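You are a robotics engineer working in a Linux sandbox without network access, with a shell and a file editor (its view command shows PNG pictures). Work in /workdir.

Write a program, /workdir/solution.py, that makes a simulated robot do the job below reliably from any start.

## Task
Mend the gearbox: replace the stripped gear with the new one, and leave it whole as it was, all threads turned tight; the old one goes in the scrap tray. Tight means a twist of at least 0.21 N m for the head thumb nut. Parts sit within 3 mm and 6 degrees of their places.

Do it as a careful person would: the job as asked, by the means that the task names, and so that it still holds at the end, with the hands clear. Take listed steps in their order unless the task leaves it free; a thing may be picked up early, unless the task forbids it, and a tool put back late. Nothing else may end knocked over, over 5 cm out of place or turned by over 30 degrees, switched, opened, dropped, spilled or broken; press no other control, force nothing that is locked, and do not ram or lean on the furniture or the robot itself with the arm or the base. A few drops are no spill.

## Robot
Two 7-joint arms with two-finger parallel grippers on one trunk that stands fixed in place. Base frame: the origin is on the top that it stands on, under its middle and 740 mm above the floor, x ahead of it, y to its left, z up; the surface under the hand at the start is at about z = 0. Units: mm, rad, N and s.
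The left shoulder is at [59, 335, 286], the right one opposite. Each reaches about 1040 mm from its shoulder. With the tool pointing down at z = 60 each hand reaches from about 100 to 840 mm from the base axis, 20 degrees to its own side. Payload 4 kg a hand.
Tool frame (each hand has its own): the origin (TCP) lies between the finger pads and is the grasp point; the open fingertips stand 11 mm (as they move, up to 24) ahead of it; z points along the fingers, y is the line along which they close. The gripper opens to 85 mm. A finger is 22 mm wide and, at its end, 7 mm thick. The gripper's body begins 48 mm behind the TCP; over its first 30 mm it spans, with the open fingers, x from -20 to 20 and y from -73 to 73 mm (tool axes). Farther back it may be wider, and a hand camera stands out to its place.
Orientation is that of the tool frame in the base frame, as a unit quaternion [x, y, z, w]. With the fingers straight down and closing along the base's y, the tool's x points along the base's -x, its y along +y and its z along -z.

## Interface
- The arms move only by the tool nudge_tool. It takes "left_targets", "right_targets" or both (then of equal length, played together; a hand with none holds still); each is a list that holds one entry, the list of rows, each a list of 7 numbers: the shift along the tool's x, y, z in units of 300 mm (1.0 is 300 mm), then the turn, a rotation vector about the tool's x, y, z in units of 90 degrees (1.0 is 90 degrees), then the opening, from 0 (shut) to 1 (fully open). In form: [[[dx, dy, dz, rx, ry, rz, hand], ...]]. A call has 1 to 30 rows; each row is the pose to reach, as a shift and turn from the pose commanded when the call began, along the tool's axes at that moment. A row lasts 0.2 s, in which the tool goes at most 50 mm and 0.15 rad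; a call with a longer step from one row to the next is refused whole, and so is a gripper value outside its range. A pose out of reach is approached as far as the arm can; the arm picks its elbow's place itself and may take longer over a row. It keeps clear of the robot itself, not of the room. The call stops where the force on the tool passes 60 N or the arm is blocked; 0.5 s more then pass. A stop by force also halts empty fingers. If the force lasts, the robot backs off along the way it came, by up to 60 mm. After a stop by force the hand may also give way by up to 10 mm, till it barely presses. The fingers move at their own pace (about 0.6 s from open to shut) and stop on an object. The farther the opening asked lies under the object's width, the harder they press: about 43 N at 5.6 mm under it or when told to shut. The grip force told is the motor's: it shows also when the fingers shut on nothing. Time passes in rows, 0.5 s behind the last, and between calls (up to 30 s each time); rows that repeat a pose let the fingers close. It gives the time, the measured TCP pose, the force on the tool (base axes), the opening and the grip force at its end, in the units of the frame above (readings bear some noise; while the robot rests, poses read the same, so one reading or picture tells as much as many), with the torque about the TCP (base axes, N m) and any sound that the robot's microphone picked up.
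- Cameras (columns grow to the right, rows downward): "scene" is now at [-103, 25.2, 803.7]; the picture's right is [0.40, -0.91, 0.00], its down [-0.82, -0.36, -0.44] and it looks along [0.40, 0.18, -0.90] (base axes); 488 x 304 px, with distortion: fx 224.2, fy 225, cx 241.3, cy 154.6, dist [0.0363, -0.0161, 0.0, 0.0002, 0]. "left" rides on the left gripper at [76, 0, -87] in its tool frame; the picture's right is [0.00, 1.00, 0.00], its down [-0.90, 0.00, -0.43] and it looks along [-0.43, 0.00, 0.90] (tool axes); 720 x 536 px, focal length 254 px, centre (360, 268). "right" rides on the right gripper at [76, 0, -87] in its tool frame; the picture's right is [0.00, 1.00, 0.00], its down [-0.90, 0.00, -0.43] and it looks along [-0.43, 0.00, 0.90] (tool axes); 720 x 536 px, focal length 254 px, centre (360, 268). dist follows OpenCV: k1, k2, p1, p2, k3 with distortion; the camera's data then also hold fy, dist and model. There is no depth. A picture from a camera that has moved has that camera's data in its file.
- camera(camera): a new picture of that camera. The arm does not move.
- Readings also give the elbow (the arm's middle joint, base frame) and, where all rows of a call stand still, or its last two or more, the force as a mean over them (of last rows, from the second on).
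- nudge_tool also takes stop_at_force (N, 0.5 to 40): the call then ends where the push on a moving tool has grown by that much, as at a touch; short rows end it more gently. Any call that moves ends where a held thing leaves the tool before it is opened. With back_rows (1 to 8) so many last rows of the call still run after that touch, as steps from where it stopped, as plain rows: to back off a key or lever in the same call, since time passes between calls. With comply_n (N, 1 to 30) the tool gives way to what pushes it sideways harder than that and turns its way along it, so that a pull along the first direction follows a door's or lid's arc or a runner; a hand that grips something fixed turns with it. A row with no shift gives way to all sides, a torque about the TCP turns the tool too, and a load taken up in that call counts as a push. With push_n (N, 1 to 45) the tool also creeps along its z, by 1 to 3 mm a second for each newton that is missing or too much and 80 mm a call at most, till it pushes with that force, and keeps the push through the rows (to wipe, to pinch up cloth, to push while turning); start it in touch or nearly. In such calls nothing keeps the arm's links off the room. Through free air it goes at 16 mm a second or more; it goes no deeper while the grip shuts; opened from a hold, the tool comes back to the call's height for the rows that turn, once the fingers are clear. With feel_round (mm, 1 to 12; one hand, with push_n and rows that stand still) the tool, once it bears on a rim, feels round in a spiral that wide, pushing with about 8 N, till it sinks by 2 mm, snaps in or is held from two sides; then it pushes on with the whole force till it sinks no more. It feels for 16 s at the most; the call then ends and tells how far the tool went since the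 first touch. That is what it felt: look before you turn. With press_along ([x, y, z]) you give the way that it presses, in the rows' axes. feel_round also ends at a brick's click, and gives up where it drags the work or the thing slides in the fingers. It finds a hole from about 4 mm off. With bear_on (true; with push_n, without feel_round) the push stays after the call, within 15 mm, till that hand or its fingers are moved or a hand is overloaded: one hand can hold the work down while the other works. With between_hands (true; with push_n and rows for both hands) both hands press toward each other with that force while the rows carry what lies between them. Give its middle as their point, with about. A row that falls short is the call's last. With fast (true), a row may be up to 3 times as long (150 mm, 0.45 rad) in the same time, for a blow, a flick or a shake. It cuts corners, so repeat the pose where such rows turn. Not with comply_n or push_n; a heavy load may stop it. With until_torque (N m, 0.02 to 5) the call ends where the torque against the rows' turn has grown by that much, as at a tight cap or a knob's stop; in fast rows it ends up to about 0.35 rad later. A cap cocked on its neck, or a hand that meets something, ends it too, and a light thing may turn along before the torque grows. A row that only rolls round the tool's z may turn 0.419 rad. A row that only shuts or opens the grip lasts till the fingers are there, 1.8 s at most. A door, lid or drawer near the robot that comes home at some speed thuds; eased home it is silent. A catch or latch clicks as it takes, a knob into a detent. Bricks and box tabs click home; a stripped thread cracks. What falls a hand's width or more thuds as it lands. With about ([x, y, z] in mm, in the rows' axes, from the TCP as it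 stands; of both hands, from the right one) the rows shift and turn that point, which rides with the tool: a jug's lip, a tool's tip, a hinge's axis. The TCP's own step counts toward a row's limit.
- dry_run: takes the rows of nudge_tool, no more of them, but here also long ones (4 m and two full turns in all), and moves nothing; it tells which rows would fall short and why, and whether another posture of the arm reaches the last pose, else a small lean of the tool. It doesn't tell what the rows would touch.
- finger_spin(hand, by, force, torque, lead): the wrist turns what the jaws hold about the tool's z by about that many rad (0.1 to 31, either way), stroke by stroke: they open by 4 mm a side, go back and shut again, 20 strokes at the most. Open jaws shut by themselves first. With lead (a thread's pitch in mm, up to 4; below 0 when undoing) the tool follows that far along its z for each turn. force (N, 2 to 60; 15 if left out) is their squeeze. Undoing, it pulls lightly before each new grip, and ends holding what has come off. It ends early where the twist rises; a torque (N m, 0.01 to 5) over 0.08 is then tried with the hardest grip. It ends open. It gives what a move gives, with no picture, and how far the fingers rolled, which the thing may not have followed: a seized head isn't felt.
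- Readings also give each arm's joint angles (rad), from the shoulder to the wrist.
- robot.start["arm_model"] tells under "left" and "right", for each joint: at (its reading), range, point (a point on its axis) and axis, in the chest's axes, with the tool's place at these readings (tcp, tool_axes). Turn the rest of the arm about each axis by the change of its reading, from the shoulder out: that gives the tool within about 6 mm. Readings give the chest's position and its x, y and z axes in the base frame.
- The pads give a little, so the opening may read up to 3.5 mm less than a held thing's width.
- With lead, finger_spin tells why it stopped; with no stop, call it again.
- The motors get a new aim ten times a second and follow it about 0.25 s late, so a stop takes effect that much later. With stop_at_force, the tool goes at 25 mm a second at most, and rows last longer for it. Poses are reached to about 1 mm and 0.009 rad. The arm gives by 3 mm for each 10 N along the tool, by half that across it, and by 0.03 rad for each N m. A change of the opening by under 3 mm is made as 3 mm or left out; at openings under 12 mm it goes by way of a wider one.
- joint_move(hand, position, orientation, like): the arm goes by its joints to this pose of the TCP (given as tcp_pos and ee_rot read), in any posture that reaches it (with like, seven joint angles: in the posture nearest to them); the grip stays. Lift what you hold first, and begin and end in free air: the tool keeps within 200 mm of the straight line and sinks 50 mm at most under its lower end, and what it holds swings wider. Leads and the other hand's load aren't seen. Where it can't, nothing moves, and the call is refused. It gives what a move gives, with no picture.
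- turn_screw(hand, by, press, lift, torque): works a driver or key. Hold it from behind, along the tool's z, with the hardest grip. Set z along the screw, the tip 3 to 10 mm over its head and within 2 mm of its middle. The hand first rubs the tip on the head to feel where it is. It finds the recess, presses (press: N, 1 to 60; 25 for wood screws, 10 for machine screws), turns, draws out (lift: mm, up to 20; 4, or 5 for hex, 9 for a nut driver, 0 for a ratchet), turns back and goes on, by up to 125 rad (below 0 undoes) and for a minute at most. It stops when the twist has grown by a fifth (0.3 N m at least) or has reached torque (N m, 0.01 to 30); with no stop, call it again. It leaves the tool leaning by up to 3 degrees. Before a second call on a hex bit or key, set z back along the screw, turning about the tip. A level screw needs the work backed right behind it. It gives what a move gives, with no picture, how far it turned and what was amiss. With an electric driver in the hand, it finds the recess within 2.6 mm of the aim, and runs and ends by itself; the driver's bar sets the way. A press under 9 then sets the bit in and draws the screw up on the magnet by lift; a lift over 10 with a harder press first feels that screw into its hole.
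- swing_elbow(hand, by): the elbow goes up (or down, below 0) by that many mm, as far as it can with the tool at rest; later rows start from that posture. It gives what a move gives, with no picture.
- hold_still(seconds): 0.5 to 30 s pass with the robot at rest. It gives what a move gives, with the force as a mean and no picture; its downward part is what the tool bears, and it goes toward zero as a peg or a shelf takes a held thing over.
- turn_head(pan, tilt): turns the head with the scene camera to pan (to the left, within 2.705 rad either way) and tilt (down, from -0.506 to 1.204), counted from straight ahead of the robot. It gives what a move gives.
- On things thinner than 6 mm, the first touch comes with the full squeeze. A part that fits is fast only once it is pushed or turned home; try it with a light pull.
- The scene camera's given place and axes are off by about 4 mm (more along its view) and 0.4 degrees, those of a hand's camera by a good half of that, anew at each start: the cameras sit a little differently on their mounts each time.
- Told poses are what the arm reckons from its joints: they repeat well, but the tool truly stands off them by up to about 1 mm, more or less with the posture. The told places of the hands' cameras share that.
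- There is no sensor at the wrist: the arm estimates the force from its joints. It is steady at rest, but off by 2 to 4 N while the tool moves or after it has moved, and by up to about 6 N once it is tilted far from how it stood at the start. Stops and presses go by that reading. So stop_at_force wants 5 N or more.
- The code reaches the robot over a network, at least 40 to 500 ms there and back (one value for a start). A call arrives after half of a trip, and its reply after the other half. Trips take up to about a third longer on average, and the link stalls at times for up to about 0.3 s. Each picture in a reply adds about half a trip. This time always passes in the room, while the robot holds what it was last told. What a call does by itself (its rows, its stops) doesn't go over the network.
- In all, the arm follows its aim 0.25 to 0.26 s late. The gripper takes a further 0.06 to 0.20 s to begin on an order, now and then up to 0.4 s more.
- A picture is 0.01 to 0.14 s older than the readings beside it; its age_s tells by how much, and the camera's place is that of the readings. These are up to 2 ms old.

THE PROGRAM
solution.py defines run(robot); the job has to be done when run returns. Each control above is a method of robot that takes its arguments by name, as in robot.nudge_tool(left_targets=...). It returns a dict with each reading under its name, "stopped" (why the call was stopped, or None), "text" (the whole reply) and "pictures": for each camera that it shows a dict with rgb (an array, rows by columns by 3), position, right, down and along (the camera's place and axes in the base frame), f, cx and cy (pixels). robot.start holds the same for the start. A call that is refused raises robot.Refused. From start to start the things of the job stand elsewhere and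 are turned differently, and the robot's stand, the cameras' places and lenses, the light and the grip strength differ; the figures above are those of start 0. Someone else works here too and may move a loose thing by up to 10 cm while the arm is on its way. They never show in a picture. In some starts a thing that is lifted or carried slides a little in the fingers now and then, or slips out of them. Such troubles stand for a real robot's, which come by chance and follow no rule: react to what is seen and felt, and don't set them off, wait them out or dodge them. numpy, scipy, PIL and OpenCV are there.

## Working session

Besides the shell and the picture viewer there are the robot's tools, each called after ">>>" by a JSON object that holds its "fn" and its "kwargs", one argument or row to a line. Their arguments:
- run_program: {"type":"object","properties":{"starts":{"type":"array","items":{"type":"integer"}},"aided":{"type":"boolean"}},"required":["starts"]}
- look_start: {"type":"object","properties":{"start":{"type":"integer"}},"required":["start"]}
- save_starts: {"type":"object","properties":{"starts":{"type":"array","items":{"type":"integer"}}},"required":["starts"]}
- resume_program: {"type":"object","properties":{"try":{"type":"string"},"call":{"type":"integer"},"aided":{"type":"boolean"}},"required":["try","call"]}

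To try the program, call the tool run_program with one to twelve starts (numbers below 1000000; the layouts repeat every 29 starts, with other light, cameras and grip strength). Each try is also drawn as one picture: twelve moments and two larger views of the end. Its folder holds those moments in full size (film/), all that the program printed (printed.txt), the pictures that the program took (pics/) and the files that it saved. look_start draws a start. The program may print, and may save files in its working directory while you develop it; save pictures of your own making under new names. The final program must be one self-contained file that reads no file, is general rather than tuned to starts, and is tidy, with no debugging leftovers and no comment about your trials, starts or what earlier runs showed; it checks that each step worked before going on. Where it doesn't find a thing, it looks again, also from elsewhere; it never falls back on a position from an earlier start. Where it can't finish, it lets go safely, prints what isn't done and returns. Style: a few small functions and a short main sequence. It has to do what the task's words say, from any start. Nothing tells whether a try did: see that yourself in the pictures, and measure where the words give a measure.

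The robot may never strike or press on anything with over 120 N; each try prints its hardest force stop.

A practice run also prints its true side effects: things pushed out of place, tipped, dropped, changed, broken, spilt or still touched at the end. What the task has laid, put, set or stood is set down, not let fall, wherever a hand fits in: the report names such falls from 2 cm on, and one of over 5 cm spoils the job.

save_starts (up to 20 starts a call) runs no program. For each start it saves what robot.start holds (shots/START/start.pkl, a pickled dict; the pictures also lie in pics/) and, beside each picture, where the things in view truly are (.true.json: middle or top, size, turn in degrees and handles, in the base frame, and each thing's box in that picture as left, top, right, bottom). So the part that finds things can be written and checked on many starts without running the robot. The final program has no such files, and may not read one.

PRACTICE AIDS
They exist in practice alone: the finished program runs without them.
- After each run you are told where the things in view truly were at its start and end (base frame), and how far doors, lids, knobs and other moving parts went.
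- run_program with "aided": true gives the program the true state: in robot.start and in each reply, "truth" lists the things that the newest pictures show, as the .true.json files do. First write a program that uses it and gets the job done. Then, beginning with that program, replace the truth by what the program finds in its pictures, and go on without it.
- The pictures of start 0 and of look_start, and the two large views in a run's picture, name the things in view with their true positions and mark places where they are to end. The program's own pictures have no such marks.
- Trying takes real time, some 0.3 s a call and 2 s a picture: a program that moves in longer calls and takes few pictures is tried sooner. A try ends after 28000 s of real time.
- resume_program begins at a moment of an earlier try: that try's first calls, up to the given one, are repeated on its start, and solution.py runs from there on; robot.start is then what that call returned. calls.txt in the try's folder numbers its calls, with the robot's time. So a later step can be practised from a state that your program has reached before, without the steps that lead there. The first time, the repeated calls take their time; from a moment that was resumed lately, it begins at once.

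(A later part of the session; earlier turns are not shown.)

```bash
cd /workdir && ls -la . dev runs | head -100 && cat dev/base.py && cat dev/aided.py
```

```text
.:
total 3144
drwxr-xr-x  7 agent agent    4096 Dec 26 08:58 .
drwxr-xr-x 22 root  root     4096 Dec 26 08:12 ..
-rw-r--r--  1 agent agent    1228 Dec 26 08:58 a.txt
-rw-r--r--  1 agent agent    1222 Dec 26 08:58 b.txt
drwxr-xr-x  2 agent agent    4096 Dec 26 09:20 dev
-rw-r--r--  1 agent agent 1324156 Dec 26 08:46 l.png
-rw-r--r--  1 agent agent 1833669 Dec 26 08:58 m.png
drwxr-xr-x  2 agent agent    4096 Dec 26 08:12 pics
drwxr-xr-x 16 agent agent    4096 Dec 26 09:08 runs
drwxr-xr-x 31 agent agent    4096 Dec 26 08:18 shots
-rw-r--r--  1 agent agent   12733 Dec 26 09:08 solution.py
drwxr-xr-x  3 agent agent    4096 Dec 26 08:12 start0
-rw-r--r--  1 agent agent     610 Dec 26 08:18 tab.py

dev:
total 48
drwxr-xr-x 2 agent agent 4096 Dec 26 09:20 .
drwxr-xr-x 7 agent agent 4096 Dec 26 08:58 ..
-rw-r--r-- 1 agent agent 7623 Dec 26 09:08 aided.py
-rw-r--r-- 1 agent agent 5110 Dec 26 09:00 base.py
-rw-r--r-- 1 agent agent  573 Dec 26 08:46 g.py
-rw-r--r-- 1 agent agent  530 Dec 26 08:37 k.py
-rw-r--r-- 1 agent agent  738 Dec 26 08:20 mont.py
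-rw-r--r-- 1 agent agent  756 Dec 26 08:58 o.py
-rw-r--r-- 1 agent agent  110 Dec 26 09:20 p.sh
-rw-r--r-- 1 agent agent  750 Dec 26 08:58 q.py

runs:
total 64
drwxr-xr-x 16 agent agent 4096 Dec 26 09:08 .
drwxr-xr-x  7 agent agent 4096 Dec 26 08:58 ..
drwxr-xr-x  3 agent agent 4096 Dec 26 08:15 002_start1
drwxr-xr-x  4 agent agent 4096 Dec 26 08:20 004_start0
drwxr-xr-x  4 agent agent 4096 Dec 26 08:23 005_start0
drwxr-xr-x  4 agent agent 4096 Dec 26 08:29 006_start0
drwxr-xr-x  4 agent agent 4096 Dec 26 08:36 007_start0
drwxr-xr-x  4 agent agent 4096 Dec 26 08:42 008_start0
drwxr-xr-x  4 agent agent 4096 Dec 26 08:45 009_start0
drwxr-xr-x  4 agent agent 4096 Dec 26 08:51 010_start0
drwxr-xr-x  4 agent agent 4096 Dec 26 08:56 011_start0
drwxr-xr-x  4 agent agent 4096 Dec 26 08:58 012_start0
drwxr-xr-x  4 agent agent 4096 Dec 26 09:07 013_start1
drwxr-xr-x  4 agent agent 4096 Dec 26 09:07 013_start16
drwxr-xr-x  4 agent agent 4096 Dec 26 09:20 014_start1
drwxr-xr-x  4 agent agent 4096 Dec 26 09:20 014_start16
import math
import numpy as np
import cv2
from scipy.spatial.transform import Rotation as Rot

CAM_AT = np.array([76.0, 0.0, -87.0])
CAM_ALONG = np.array([-0.4317, 0.0, 0.902])

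def down(yaw=0.0, pitch=0.0):
    """Tool pointing down; yaw about base z, pitch about the tool's y."""
    return (Rot.from_euler('z', yaw, degrees=True) * Rot.from_quat([0, 1, 0, 0]) * Rot.from_euler('y', pitch, degrees=True))

class Hand:
    def __init__(self, robot, side):
        self.robot, self.side = robot, side
        self.read(robot.start); self.sync()
        self.grip = min(1.0, self.width / 85.0)
        if robot.start[side + '_gripper_force'] > 10: self.grip = 0.0
    def sync(self):
        self.cpos, self.crot = self.pos.copy(), self.rot
    def read(self, r):
        s = self.side
        self.last = r
        self.pos = np.array(r[s + '_tcp_pos'], float)
        self.rot = Rot.from_quat(r[s + '_ee_rot'])
        self.force = np.array(r[s + '_wrist_force'], float)
        self.torque = np.array(r[s + '_wrist_torque'], float)
        self.width = r[s + '_gripper_width']
        return r
    def rows(self, rows, **kw):
        return self.read(self.robot.nudge_tool(**{self.side + '_targets': [rows]}, **kw))
    def go(self, pos=None, rot=None, grip=None, step=40.0, hold=0, **kw):
        rot = self.crot if rot is None else rot
        pos = self.cpos if pos is None else np.array(pos, float)
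        if grip is not None: self.grip = grip
        while True:
            d = self.crot.inv().apply(pos - self.cpos)
            w = (self.crot.inv() * rot).as_rotvec()
            n = max(1, math.ceil(np.linalg.norm(d) / step), math.ceil(np.linalg.norm(w) / 0.14))
            m = min(n, 30 - hold)
            rows = [[*(d * k / n / 300), *(w * k / n / (math.pi / 2)), self.grip] for k in range(1, m + 1)]
            rows += [rows[-1]] * hold
            r = self.rows([[float(x) for x in q] for q in rows], **kw)
            if r['stopped'] and 'changed by as much' in r['text'] and np.linalg.norm(d) > 0:
                v = self.crot.apply(d); v /= np.linalg.norm(v); self.cpos = self.cpos + v * ((self.pos - self.cpos) @ v); return r
            self.cpos = self.cpos + self.crot.apply(d * m / n); self.crot = self.crot * Rot.from_rotvec(w * m / n)
            if r['stopped'] or 'out of reach' in r['text'] or 'push_n' in kw or 'comply_n' in kw: self.sync(); return r
            if m == n: return r
    def show(self, tag=''):
        r = self.last
        extra = [l for l in r['text'].split('\n') if not l.startswith(('left_', 'right_', 'chest', 'head pan', 'clock', 'stops so far', 'left joints', 'right joints'))]
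        print(tag, self.side[0], 't', r['clock'], 'pos', self.pos.round(1), 'err', (self.pos-self.cpos).round(1), (self.rot*self.crot.inv()).as_rotvec(degrees=True).round(1), 'F', self.force, 'T', self.torque, 'w', self.width, r[self.side + '_gripper_force'], 'q', np.round(r[self.side + '_joint angles'],2), extra)
    def snap(self):
        r = self.robot.camera(camera=self.side); self.last_truth = r.get('truth', []); return r
    def truth(self, *names):
        for t in self.last_truth:
            if any(n in t['name'] for n in names) and 'centre' in t: print('   ', t['name'], t['centre'], t['size'], t['yaw'], t['tilt'], t['foot_top_z'])

def tip_ahead(w):
    c = -0.079 + w / 114.0
    return 11 + 53 * (math.sqrt(1 - c * c) - 0.751)

def tilted(xy, floor, w, yaw, pitch=30, inset=6.0, gap=1.5):
    """TCP pose whose pads take a part with its axis at xy, the lower finger corner gap above floor."""
    R = down(yaw, pitch)
    corner = R.apply([-11, 0, tip_ahead(w)])
    u = down(yaw, 0).apply([1, 0, 0])
    return np.array([xy[0], xy[1], floor + gap]) - u * inset - corner, R

class Arm:
    def __init__(self, start, side):
        m = start['arm_model'][side]
        self.at = np.array(m['at']); self.lim = np.array(m['range'])
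        C = np.array(start['chest axes']).T; c = np.array(start['chest position'])
        self.pts = np.array(m['point']) @ C.T + c; self.axes = np.array(m['axis']) @ C.T
        self.axes /= np.linalg.norm(self.axes, axis=1)[:, None]
        self.tcp = C @ np.array(m['tcp']) + c; self.R0 = Rot.from_matrix(C @ np.array(m['tool_axes']).T).as_matrix()
    def fk(self, q):
        R, t = np.eye(3), np.zeros(3); P, A = [], []
        for p, a, d in zip(self.pts, self.axes, q - self.at):
            P.append(R @ p + t); A.append(R @ a)
            Q = cv2.Rodrigues(a * d)[0]
            t = t + R @ (p - Q @ p); R = R @ Q
        return R @ self.tcp + t, R @ self.R0, np.array(P), np.array(A)
    def ik(self, pos, rot, q, q3=0.0):
        q = np.array(q, float); q[2] = q3; Rt = rot.as_matrix(); free = [0, 1, 3, 4, 5, 6]
        for _ in range(60):
            p, R, P, A = self.fk(q)
            e = np.r_[(pos - p) / 300, cv2.Rodrigues(Rt @ R.T)[0].ravel()]
            if np.abs(e).max() < 1e-4: return q
            J = np.c_[np.cross(A, p - P) / 300, A].T[:, free]
            dq = J.T @ np.linalg.solve(J @ J.T + 1e-3 * np.eye(6), e)
            q[free] += dq * min(1, 0.4 / np.abs(dq).max())
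        return None
import pickle, time
NAMES = dict(nut='head thumb nut', rotor='rotor head', swash='swash plate', collar='shaft collar', block='bearing block', old='stripped gear', new='new gear', tray='scrap tray')
# seat, height, width, floor, inset
P = dict(nut=(130, 13, 32, 1.5, 11), rotor=(100, 30, 30, 7, 6), swash=(82, 18, 28, 11, 4.5), collar=(68, 14, 22, 1.5, 6), block=(56, 12, 30, 1.2, 6), old=(32, 23, 28, 10, 6), new=(32, 23, 28, 10, 6))
def run(robot):
    R = Hand(robot, 'right'); L = Hand(robot, 'left'); A = Arm(robot.start, 'left')
    known = {}; LOG = []; T0 = time.time(); print('T0', T0)
    def note(r):
        for t in r.get('truth', []):
            for k, n in NAMES.items():
                if t['name'] == n and 'centre' in t:
                    c = np.array(t['centre'], float); y = math.radians(t['yaw'])
                    if k == 'swash': c[:2] -= 5 * np.array([math.sin(y), -math.cos(y)])
                    if k in known and np.linalg.norm(c - known[k][0]) > 4 and k != held[0]: print('   MOVED', k, known[k], c, t['yaw'], t['tilt'], 't', L.last['clock'])
                    known[k] = (c, t['yaw'], t['tilt'])
    held = [None]
    def look(tag, name=None):
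        r = L.snap(); note(r); LOG.append((tag, name, r['pictures']['left'], r.get('truth'), L.pos.copy(), L.rot.as_quat(), L.width))
        if name:
            c, y, t = known[name]
            print('  ', tag, name, 't', L.last['clock'], 'at', c.round(1), y, 'tilt', t, 'in hand', down(yawof(), 0).inv().apply(c - L.pos).round(1), 'w', L.width)
    def yawof():
        y = L.crot.apply([0, 1, 0]); return math.degrees(math.atan2(-y[0], y[1]))
    def grasp_pose(name, xy, foot, yaw):
        s, h, w, fl, inset = P[name]
        return tilted(xy, foot, w, yaw, 0 if name == 'nut' else 30, inset, fl)
    def best_yaw(name, xy):
        best = []
        for yaw in range(-60, 200, 10):
            p, Q = grasp_pose(name, xy, 0, yaw)
            q = A.ik(p, Q, [0.5, 0.6, -0.4, 2.0, 0.0, 0.5, 1.9 - math.radians(yaw)], -0.4)
            if q is None: continue
            wrist = A.fk(q)[2][5]
            d = np.array([math.cos(math.radians(yaw)), math.sin(math.radians(yaw))])
            cost = abs(yaw - 90) / 100 + 30 * max(0, q[3] - 2.3) + max(0, 170 - np.hypot(*wrist[:2])) / 20 + max(0, 70 - np.linalg.norm(xy + 90 * d - M)) / 10
            best.append((cost, yaw, q))
        c, yaw, q = min(best, key=lambda b: b[0]); print('yaw for', name, xy, yaw, round(c, 2), q.round(2)); return yaw
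    def pick(name, foot, yaw):
        s, h, w, fl, inset = P[name]
        for k in range(3):
            p, Q = grasp_pose(name, known[name][0][:2] if foot == 0 else M, foot, yaw)
            L.go([p[0], p[1], max(L.cpos[2], 190)], Q, grip=(w + 16) / 85); look('over', name)
            p, Q = grasp_pose(name, known[name][0][:2] if foot == 0 else M, foot, yaw)
            L.go(p + [0, 0, 45], step=25); look('near', name)
            p, Q = grasp_pose(name, known[name][0][:2] if foot == 0 else M, foot, yaw)
            L.go(p + [0, 0, 45]); L.go(p, step=4, stop_at_force=10); L.show('at')
            L.go(grip=0); look('shut', name)
            if abs(L.width - w) < 3: held[0] = name; return p
            L.go(grip=(w + 16) / 85); L.go([*L.cpos[:2], 190])
        raise RuntimeError('pick ' + name)
    def chk(name):
        if abs(L.width - P[name][2]) > 3:
            L.show('LOST'); robot.hold_still(seconds=2); look('lost', name); note(robot.camera(camera='scene')); print(known[name]); raise RuntimeError('lost ' + name)
    def put(name, xy, yaw, z=0):
        s, h, w, fl, inset = P[name]
        p, Q = grasp_pose(name, xy, z, yaw)
        L.go([p[0], p[1], L.cpos[2]], Q); L.show('carried'); look('carried', name); chk(name)
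        L.go(p + [0, 0, 15], step=25); chk(name); L.go(p - [0, 0, 5], step=2.5, stop_at_force=6); L.show('put'); look('put', name)
        L.go(grip=(w + 16) / 85); held[0] = None; L.go(L.cpos + [0, 0, 60]); look('left', name)
        L.go([*L.cpos[:2], 190])
    def mount(name, yaw=90):
        s, h, w, fl, inset = P[name]
        L.go(L.cpos + [0, 0, 150], step=25); look('lifted', name); chk(name)
        p, Q = grasp_pose(name, M, 150, yaw)
        L.go(p, Q); look('above', name); chk(name)
        for k in range(5):
            e = M - known[name][0][:2]
            if np.abs(e).max() > 0.9: L.go(L.cpos + [*e, 0])
            z0 = L.cpos.copy()
            L.go(L.cpos - [0, 0, 150 - s + 4], step=4, stop_at_force=8); L.show('down'); look('down', name)
            if known[name][0][2] - h / 2 < s + (9 if name == 'nut' else 2): break
            L.go(z0 + [*np.random.randn(2) * 0.5, 0], step=8); look('above', name)
        if name != 'nut':
            L.go(grip=(w + 16) / 85); held[0] = None; L.go([*L.cpos[:2], 200], step=25); look('mounted', name)
    try:
        note(robot.start); note(robot.turn_head(pan=0.1, tilt=1.15)); 
        R.go([330, -480, 430], down(-20)); R.show()
        r = robot.camera(camera='scene'); note(r); LOG.append(('survey', None, r['pictures']['scene'], r.get('truth'), None, None, None))
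        L.go([300, 200, 330], down(60, 25), grip=1); look('survey')
        M = known['nut'][0][:2].copy(); print('M', M)
        L.go([M[0], M[1] - 40, 330], down(90, 30)); look('survey')
        L.go([M[0], M[1], 190], down(90, 30)); look('cal')
        for yaw in (225, 110, 0):
            L.go([M[0], M[1], 195], down(yaw, 0)); look('cal'); L.show('cal')
        L.go(rot=down(90), grip=0.55); L.go([*M, 154.5]); held[0] = 'nut'
        def roll(a, grip):
            n = math.ceil(abs(a) / 0.41)
            L.rows([[0, 0, 0, 0, 0, 0, grip]] + [[0, 0, 0, 0, 0, a * k / n / (math.pi / 2), grip] for k in range(1, n + 1)]); L.crot = L.crot * Rot.from_rotvec([0, 0, a]); L.grip = grip
        roll(math.radians(120), 0.55); print('wall', time.time() - T0)
        for i in range(12):
            roll(-4.6, 0); L.show('undo'); z = L.cpos[2] + 0.73
            r = L.go(L.cpos + [0, 0, 7], step=1.5, stop_at_force=6); L.show('pull')
            if not r['stopped']: break
            L.go([*M, z], grip=0.5); roll(4.6, 0.5)
        strokes = i + 1; print('wall', time.time() - T0)
        L.go(L.cpos + [0, 0, 45], step=8); look('lifted', 'nut')
        L.go(rot=down(90)); L.show('back')
        spots = dict(nut=(75, -130), rotor=(10, -180), block=(-55, -180), swash=(-120, -150), collar=(-120, -70))
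        put('nut', M + spots['nut'], 90)
        for name in ('rotor', 'swash', 'collar', 'block', 'old'):
            p = pick(name, P[name][0], 90)
            L.go(L.cpos + [0, 0, 150 - P[name][0]], step=8, stop_at_force=15); L.show('up'); look('lifted', name); chk(name)
            if name != 'old': put(name, M + spots[name], 90)
        xy = known['tray'][0][:2]; yaw = best_yaw('old', xy)
        p, Q = grasp_pose('old', xy, 150, yaw); L.go(p, Q); look('over tray', 'tray')
        put('old', known['tray'][0][:2], yaw, 4)
        pick('new', 0, best_yaw('new', known['new'][0][:2])); mount('new')
        for name in ('block', 'collar', 'swash', 'rotor', 'nut'):
            pick(name, 0, 90); mount(name)
        print('wall', time.time() - T0)
        for i in range(5):
            r = L.read(robot.finger_spin(hand='left', by=25, force=20, lead=1.0, torque=0.35)); L.sync(); L.show('spin'); look('spun', 'nut')
            if 'stopped' in r['text']: break
        L.go(L.cpos + [0, 0, 60], grip=0.6); look('end', 'nut'); print(known)
    except Exception as e:
        print('FAILED', e)
    print('wall', time.time() - T0)
    for l in LOG: l[2]['rgb'] = cv2.imencode('.png', l[2]['rgb'])[1]
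    pickle.dump(LOG, open('log.pkl', 'wb'))
```

```bash
cd /workdir && cat > dev/quiet.py <<'EOF'
import builtins
_f = open('verbose.txt', 'w')
def print(*a):
    s = ' '.join(str(x) for x in a)
    _f.write(s + '\n'); _f.flush()
    if s.lstrip().startswith(('MOVED', 'LOST', 'FAILED')): builtins.print(s[:260])
EOF
cat dev/quiet.py dev/base.py dev/aided.py > solution.py; cat dev/p.sh; cat dev/g.py; cat tab.py; python tab.py
```

```text
cut -c1-330 $1/printed.txt | sed 's/ T \[[^]]*\]//; s/stopped in row.*asked.*/STOP/; s/  */ /g' | cut -c1-220
import json,cv2,numpy as np
def load(f):
    d=json.load(open(f.replace('.png','.json'))); d['rgb']=cv2.imread(f)[:,:,::-1]
    for k in('position','right','down','along'): d[k]=np.array(d[k])
    return d
def ortho(d,c,z,half=80,res=0.2):
    n=int(2*half/res); g=(np.arange(n)-(n-1)/2)*res
    X=c[0]-g[:,None]+0*g[None]; Y=c[1]-g[None]+0*g[:,None]
    P=np.stack([X,Y,np.full_like(X,z)],-1)-d['position']
    w=P@d['along']; u=d['cx']+d['f']*(P@d['right'])/w; v=d['cy']+d['f']*(P@d['down'])/w
    return cv2.remap(d['rgb'],u.astype('f4'),v.astype('f4'),cv2.INTER_CUBIC)
import json,glob,pickle,sys
for s in range(29):
    T={}
    for c in ['scene','left','right']:
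        try:
            for t in json.load(open(f'shots/{s}/pics/000_{c}.true.json'))['things']:
                if 'centre' in t: T[t['name']]=t
        except Exception as e: pass
    try: d=pickle.load(open(f'shots/{s}/start.pkl','rb'))
    except: continue
    print(s, d['left_tcp_pos'], d['right_tcp_pos'], d['head pan, tilt'], d['chest position'])
    print('   ', '; '.join(f"{k}:{[int(x) for x in v['centre']]} {v.get('yaw')}" for k,v in sorted(T.items()) if k not in('tail rotor','blue tool box lid')))
0 [419.3, 188.6, 331.0] [421.6, -183.8, 384.8] [0.417, 1.119] [-0.1, 0.1, 285.9]
    bearing block:[315, -90, 62] -90.0; blue tool box:[631, -448, 115] 65.0; head thumb nut:[315, -90, 136] -90.0; leaflet:[548, -24, 133] -90.0; new gear:[142, -9, 12] 178.0; rotor head:[315, -90, 115] -90.0; scrap tray:[265, 282, 13] 164.0; stripped gear:[315, -90, 44] -90.0; swash plate:[310, -90, 91] -90.0
1 [417.6, 192.2, 328.0] [403.4, -221.0, 379.9] [0.255, 1.19] [0.1, -0.1, 285.9]
    bearing block:[265, -140, 62] -90.0; blue tool box:[581, -498, 115] 65.0; head thumb nut:[265, -140, 136] -90.0; leaflet:[503, -84, 133] -82.0; new gear:[116, 78, 12] -72.0; rotor head:[265, -140, 115] -90.0; scrap tray:[221, 270, 13] -95.0; stripped gear:[265, -140, 44] -90.0; swash plate:[260, -140, 91] -90.0
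2 [331.1, 179.0, 386.6] [349.6, -136.6, 407.6] [0.56, 1.073] [0.1, 0.0, 285.7]
    bearing block:[315, -90, 62] -90.0; head thumb nut:[315, -90, 136] -90.0; leaflet:[516, 22, 133] -77.0; new gear:[193, 65, 12] 178.0; rotor head:[315, -90, 115] -90.0; scrap tray:[253, 325, 13] -127.0; stripped gear:[315, -90, 44] -90.0; swash plate:[310, -90, 91] -90.0
3 [428.8, 165.5, 360.0] [362.2, -101.1, 412.0] [0.346, 1.201] [0.1, 0.1, 286.0]
    bearing block:[315, -90, 62] -90.0; head thumb nut:[315, -90, 136] -90.0; leaflet:[512, -36, 133] -84.0; new gear:[166, -13, 12] 51.0; rotor head:[315, -90, 115] -90.0; scrap tray:[219, 324, 13] -64.0; stripped gear:[315, -90, 44] -90.0; swash plate:[310, -90, 91] -90.0
4 [403.3, 220.6, 341.1] [373.2, -47.2, 339.3] [0.073, 1.066] [0.1, 0.1, 285.8]
    bearing block:[315, -90, 62] -90.0; head thumb nut:[315, -90, 136] -90.0; leaflet:[527, 138, 133] -86.0; new gear:[167, 193, 12] 156.0; rotor head:[315, -90, 115] -90.0; scrap tray:[315, 352, 13] -87.0; stripped gear:[315, -90, 44] -90.0; swash plate:[310, -90, 91] -90.0
5 [467.2, 277.9, 320.0] [426.8, -171.3, 371.7] [0.232, 1.201] [0.0, -0.0, 285.9]
    bearing block:[265, -90, 62] -90.0; blue tool box:[581, -448, 115] 65.0; head thumb nut:[265, -90, 136] -90.0; leaflet:[492, -8, 133] -91.0; new gear:[158, 120, 12] -50.0; rotor head:[265, -90, 115] -90.0; scrap tray:[241, 279, 13] -95.0; stripped gear:[265, -90, 44] -90.0; swash plate:[260, -90, 91] -90.0
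6 [357.4, 116.7, 397.3] [422.4, -181.5, 360.0] [0.182, 1.129] [-0.1, -0.3, 286.0]
    bearing block:[315, -140, 62] -90.0; head thumb nut:[315, -140, 136] -90.0; leaflet:[556, -64, 133] -81.0; new gear:[172, 34, 12] -131.0; rotor head:[315, -140, 115] -90.0; scrap tray:[288, 285, 13] -73.0; stripped gear:[315, -140, 44] -90.0; swash plate:[310, -140, 91] -90.0
7 [433.9, 153.2, 333.4] [423.5, -179.7, 346.7] [-0.079, 1.082] [0.0, -0.1, 285.8]
    bearing block:[265, -140, 62] -90.0; blue tool box:[581, -498, 115] 65.0; head thumb nut:[265, -140, 136] -90.0; leaflet:[535, -75, 133] -86.0; new gear:[195, 69, 12] -61.0; rotor head:[265, -140, 115] -90.0; scrap tray:[248, 261, 13] -95.0; stripped gear:[265, -140, 44] -90.0; swash plate:[260, -140, 91] -90.0
8 [438.3, 138.8, 343.7] [332.2, -176.8, 395.0] [0.279, 1.121] [-0.0, -0.1, 285.8]
    bearing block:[265, -140, 62] -90.0; head thumb nut:[265, -140, 136] -90.0; leaflet:[544, -92, 133] -96.0; new gear:[234, 67, 12] 27.0; rotor head:[265, -140, 115] -90.0; scrap tray:[257, 293, 13] -110.0; stripped gear:[265, -140, 44] -90.0; swash plate:[260, -140, 91] -90.0
9 [443.9, 121.7, 331.4] [330.3, -180.4, 420.4] [-0.044, 1.121] [-0.2, 0.1, 285.8]
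    bearing block:[265, -140, 62] -90.0; head thumb nut:[265, -140, 136] -90.0; leaflet:[517, 24, 133] -87.0; new gear:[237, 63, 12] 94.0; rotor head:[265, -140, 115] -90.0; scrap tray:[288, 229, 13] 29.0; stripped gear:[265, -140, 44] -90.0; swash plate:[260, -140, 91] -90.0
10 [455.5, 296.4, 328.5] [433.4, -152.5, 353.5] [0.173, 1.091] [-0.0, -0.1, 285.8]
    bearing block:[315, -90, 62] -90.0; blue tool box:[631, -448, 115] 65.0; head thumb nut:[315, -90, 136] -90.0; leaflet:[530, -12, 133] -84.0; new gear:[245, 86, 12] 96.0; rotor head:[315, -90, 115] -90.0; scrap tray:[299, 307, 13] 41.0; stripped gear:[315, -90, 44] -90.0; swash plate:[310, -90, 91] -90.0
11 [351.8, 132.5, 381.1] [394.7, -235.0, 366.9] [-0.005, 1.117] [-0.2, 0.0, 285.6]
    bearing block:[315, -140, 62] -90.0; blue tool box:[631, -498, 115] 65.0; folded orange t-shirt:[320, -523, 31] -89.0; head thumb nut:[315, -140, 136] -90.0; leaflet:[568, -105, 133] -94.0; new gear:[216, 14, 12] 74.0; rotor head:[315, -140, 115] -90.0; scrap tray:[326, 263, 13] -81.0; stripped gear:[315, -140, 44] -90.0; swash plate:[310, -140, 91] -90.0
12 [348.4, 141.3, 408.6] [321.6, -195.3, 419.4] [0.061, 1.147] [0.1, 0.1, 285.7]
    bearing block:[265, -140, 62] -90.0; head thumb nut:[265, -140, 136] -90.0; leaflet:[543, -92, 133] -86.0; new gear:[212, 51, 12] -76.0; rotor head:[265, -140, 115] -90.0; scrap tray:[245, 278, 13] -66.0; stripped gear:[265, -140, 44] -90.0; swash plate:[260, -140, 91] -90.0
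13 [419.8, 187.3, 334.5] [418.4, -191.8, 369.2] [0.421, 1.148] [-0.2, 0.1, 285.6]
    bearing block:[265, -140, 62] -90.0; blue tool box:[581, -498, 115] 65.0; head thumb nut:[265, -140, 136] -90.0; leaflet:[553, -14, 133] -93.0; new gear:[256, 74, 12] 149.0; rotor head:[265, -140, 115] -90.0; scrap tray:[227, 286, 13] -85.0; stripped gear:[265, -140, 44] -90.0; swash plate:[260, -140, 91] -90.0
14 [425.7, 174.6, 373.0] [437.5, -141.6, 319.5] [0.136, 1.178] [0.1, 0.0, 285.9]
    bearing block:[315, -90, 62] -90.0; blue tool box:[631, -448, 115] 65.0; head thumb nut:[315, -90, 136] -90.0; leaflet:[548, -27, 133] -99.0; new gear:[161, -18, 12] 36.0; rotor head:[315, -90, 115] -90.0; scrap tray:[205, 278, 13] -85.0; stripped gear:[315, -90, 44] -90.0; swash plate:[310, -90, 91] -90.0
15 [429.8, 163.1, 342.7] [341.1, -158.8, 395.8] [0.246, 1.133] [-0.1, 0.0, 285.8]
    bearing block:[265, -140, 62] -90.0; head thumb nut:[265, -140, 136] -90.0; leaflet:[480, -64, 133] -99.0; new gear:[141, 47, 12] 8.0; rotor head:[265, -140, 115] -90.0; scrap tray:[341, 256, 13] -108.0; stripped gear:[265, -140, 44] -90.0; swash plate:[260, -140, 91] -90.0
16 [365.6, 87.1, 411.2] [407.9, -212.2, 382.0] [-0.377, 1.201] [-0.2, 0.1, 285.8]
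    bearing block:[265, -140, 62] -90.0; blue tool box:[581, -498, 115] 65.0; head thumb nut:[265, -140, 136] -90.0; leaflet:[519, -25, 133] -97.0; new gear:[116, 214, 12] -145.0; rotor head:[265, -140, 115] -90.0; stripped gear:[265, -140, 44] -90.0; swash plate:[260, -140, 91] -90.0
17 [461.9, 286.0, 362.2] [443.0, -124.1, 341.1] [0.216, 1.127] [0.1, 0.1, 285.6]
    bearing block:[315, -90, 62] -90.0; blue tool box:[631, -448, 115] 65.0; head thumb nut:[315, -90, 136] -90.0; leaflet:[538, 15, 133] -82.0; new gear:[165, 130, 12] -138.0; rotor head:[315, -90, 115] -90.0; scrap tray:[240, 301, 13] -77.0; stripped gear:[315, -90, 44] -90.0; swash plate:[310, -90, 91] -90.0
18 [359.0, 111.8, 415.2] [342.9, -153.3, 421.0] [0.178, 1.11] [-0.0, -0.1, 285.8]
    bearing block:[265, -140, 62] -90.0; head thumb nut:[265, -140, 136] -90.0; leaflet:[522, -36, 133] -87.0; new gear:[214, 59, 12] 177.0; rotor head:[265, -140, 115] -90.0; scrap tray:[301, 248, 13] 117.0; stripped gear:[265, -140, 44] -90.0; swash plate:[260, -140, 91] -90.0
19 [335.8, 168.6, 377.1] [411.0, -208.1, 389.2] [-0.183, 1.201] [0.0, 0.2, 285.9]
    bearing block:[315, -90, 62] -90.0; blue tool box:[631, -448, 115] 65.0; head thumb nut:[315, -90, 136] -90.0; leaflet:[580, -29, 133] -93.0; new gear:[150, 31, 12] 77.0; rotor head:[315, -90, 115] -90.0; scrap tray:[346, 269, 13] -39.0; stripped gear:[315, -90, 44] -90.0; swash plate:[310, -90, 91] -90.0
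20 [343.4, 152.2, 397.9] [329.7, -181.1, 413.6] [0.002, 1.129] [-0.0, 0.2, 285.8]
    bearing block:[315, -140, 62] -90.0; head thumb nut:[315, -140, 136] -90.0; leaflet:[548, -50, 133] -80.0; new gear:[249, 116, 12] -177.0; rotor head:[315, -140, 115] -90.0; scrap tray:[409, 270, 13] -105.0; stripped gear:[315, -140, 44] -90.0; swash plate:[310, -140, 91] -90.0
21 [362.5, 101.0, 392.4] [374.1, -267.6, 371.0] [-0.086, 1.169] [-0.0, 0.0, 285.8]
    bearing block:[265, -140, 62] -90.0; blue tool box:[581, -498, 115] 65.0; folded orange t-shirt:[279, -518, 10] -91.0; head thumb nut:[265, -140, 136] -90.0; leaflet:[549, -15, 133] -95.0; new gear:[231, 13, 12] 25.0; rotor head:[265, -140, 115] -90.0; scrap tray:[201, 181, 13] -172.0; stripped gear:[265, -140, 44] -90.0; swash plate:[260, -140, 91] -90.0
22 [421.1, 184.4, 327.5] [338.4, -163.5, 427.7] [-0.093, 1.094] [0.0, -0.0, 285.6]
    bearing block:[265, -140, 62] -90.0; head thumb nut:[265, -140, 136] -90.0; leaflet:[555, -80, 133] -90.0; new gear:[250, 57, 12] -179.0; rotor head:[265, -140, 115] -90.0; scrap tray:[397, 270, 13] -80.0; stripped gear:[265, -140, 44] -90.0; swash plate:[260, -140, 91] -90.0
23 [343.9, 151.7, 410.1] [408.2, -211.6, 365.0] [0.138, 1.201] [0.0, -0.0, 285.7]
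    bearing block:[265, -140, 62] -90.0; blue tool box:[581, -498, 115] 65.0; head thumb nut:[265, -140, 136] -90.0; leaflet:[534, -29, 133] -94.0; new gear:[254, 78, 12] -10.0; rotor head:[265, -140, 115] -90.0; scrap tray:[253, 282, 13] -53.0; stripped gear:[265, -140, 44] -90.0; swash plate:[260, -140, 91] -90.0
24 [330.0, 180.0, 383.8] [367.0, -79.3, 358.8] [0.506, 1.201] [-0.0, -0.0, 285.8]
    bearing block:[315, -90, 62] -90.0; head thumb nut:[315, -90, 136] -90.0; leaflet:[585, 52, 133] -92.0; new gear:[396, 221, 12] -137.0; rotor head:[315, -90, 115] -90.0; scrap tray:[219, 294, 13] -102.0; stripped gear:[315, -90, 44] -90.0; swash plate:[310, -90, 91] -90.0
25 [333.9, 173.0, 425.9] [352.7, -130.6, 422.8] [0.267, 1.129] [-0.1, -0.1, 285.7]
    bearing block:[265, -90, 62] -90.0; head thumb nut:[265, -90, 136] -90.0; leaflet:[502, -23, 133] -81.0; new gear:[213, 75, 12] 130.0; rotor head:[265, -90, 115] -90.0; stripped gear:[265, -90, 44] -90.0; swash plate:[260, -90, 91] -90.0
26 [357.8, 115.2, 412.0] [434.6, -150.2, 334.1] [0.058, 1.148] [0.0, 0.2, 285.7]
    bearing block:[265, -140, 62] -90.0; blue tool box:[581, -498, 115] 65.0; head thumb nut:[265, -140, 136] -90.0; leaflet:[498, -43, 133] -90.0; new gear:[212, 100, 12] -27.0; rotor head:[265, -140, 115] -90.0; stripped gear:[265, -140, 44] -90.0; swash plate:[260, -140, 91] -90.0
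27 [482.2, 250.9, 330.4] [344.0, -154.0, 427.5] [0.489, 1.021] [0.1, -0.1, 285.8]
    bearing block:[315, -90, 62] -90.0; head thumb nut:[315, -90, 136] -90.0; leaflet:[554, 105, 133] -82.0; new gear:[251, 88, 12] -119.0; rotor head:[315, -90, 115] -90.0; scrap tray:[234, 291, 13] 158.0; stripped gear:[315, -90, 44] -90.0; swash plate:[310, -90, 91] -90.0
28 [323.7, 191.2, 384.3] [367.2, -83.4, 407.6] [0.351, 1.061] [0.1, 0.1, 285.8]
    bearing block:[315, -90, 62] -90.0; head thumb nut:[315, -90, 136] -90.0; leaflet:[516, 8, 133] -82.0; new gear:[293, 164, 12] 117.0; rotor head:[315, -90, 115] -90.0; scrap tray:[347, 352, 13] -86.0; stripped gear:[315, -90, 44] -90.0; swash plate:[310, -90, 91] -90.0
```

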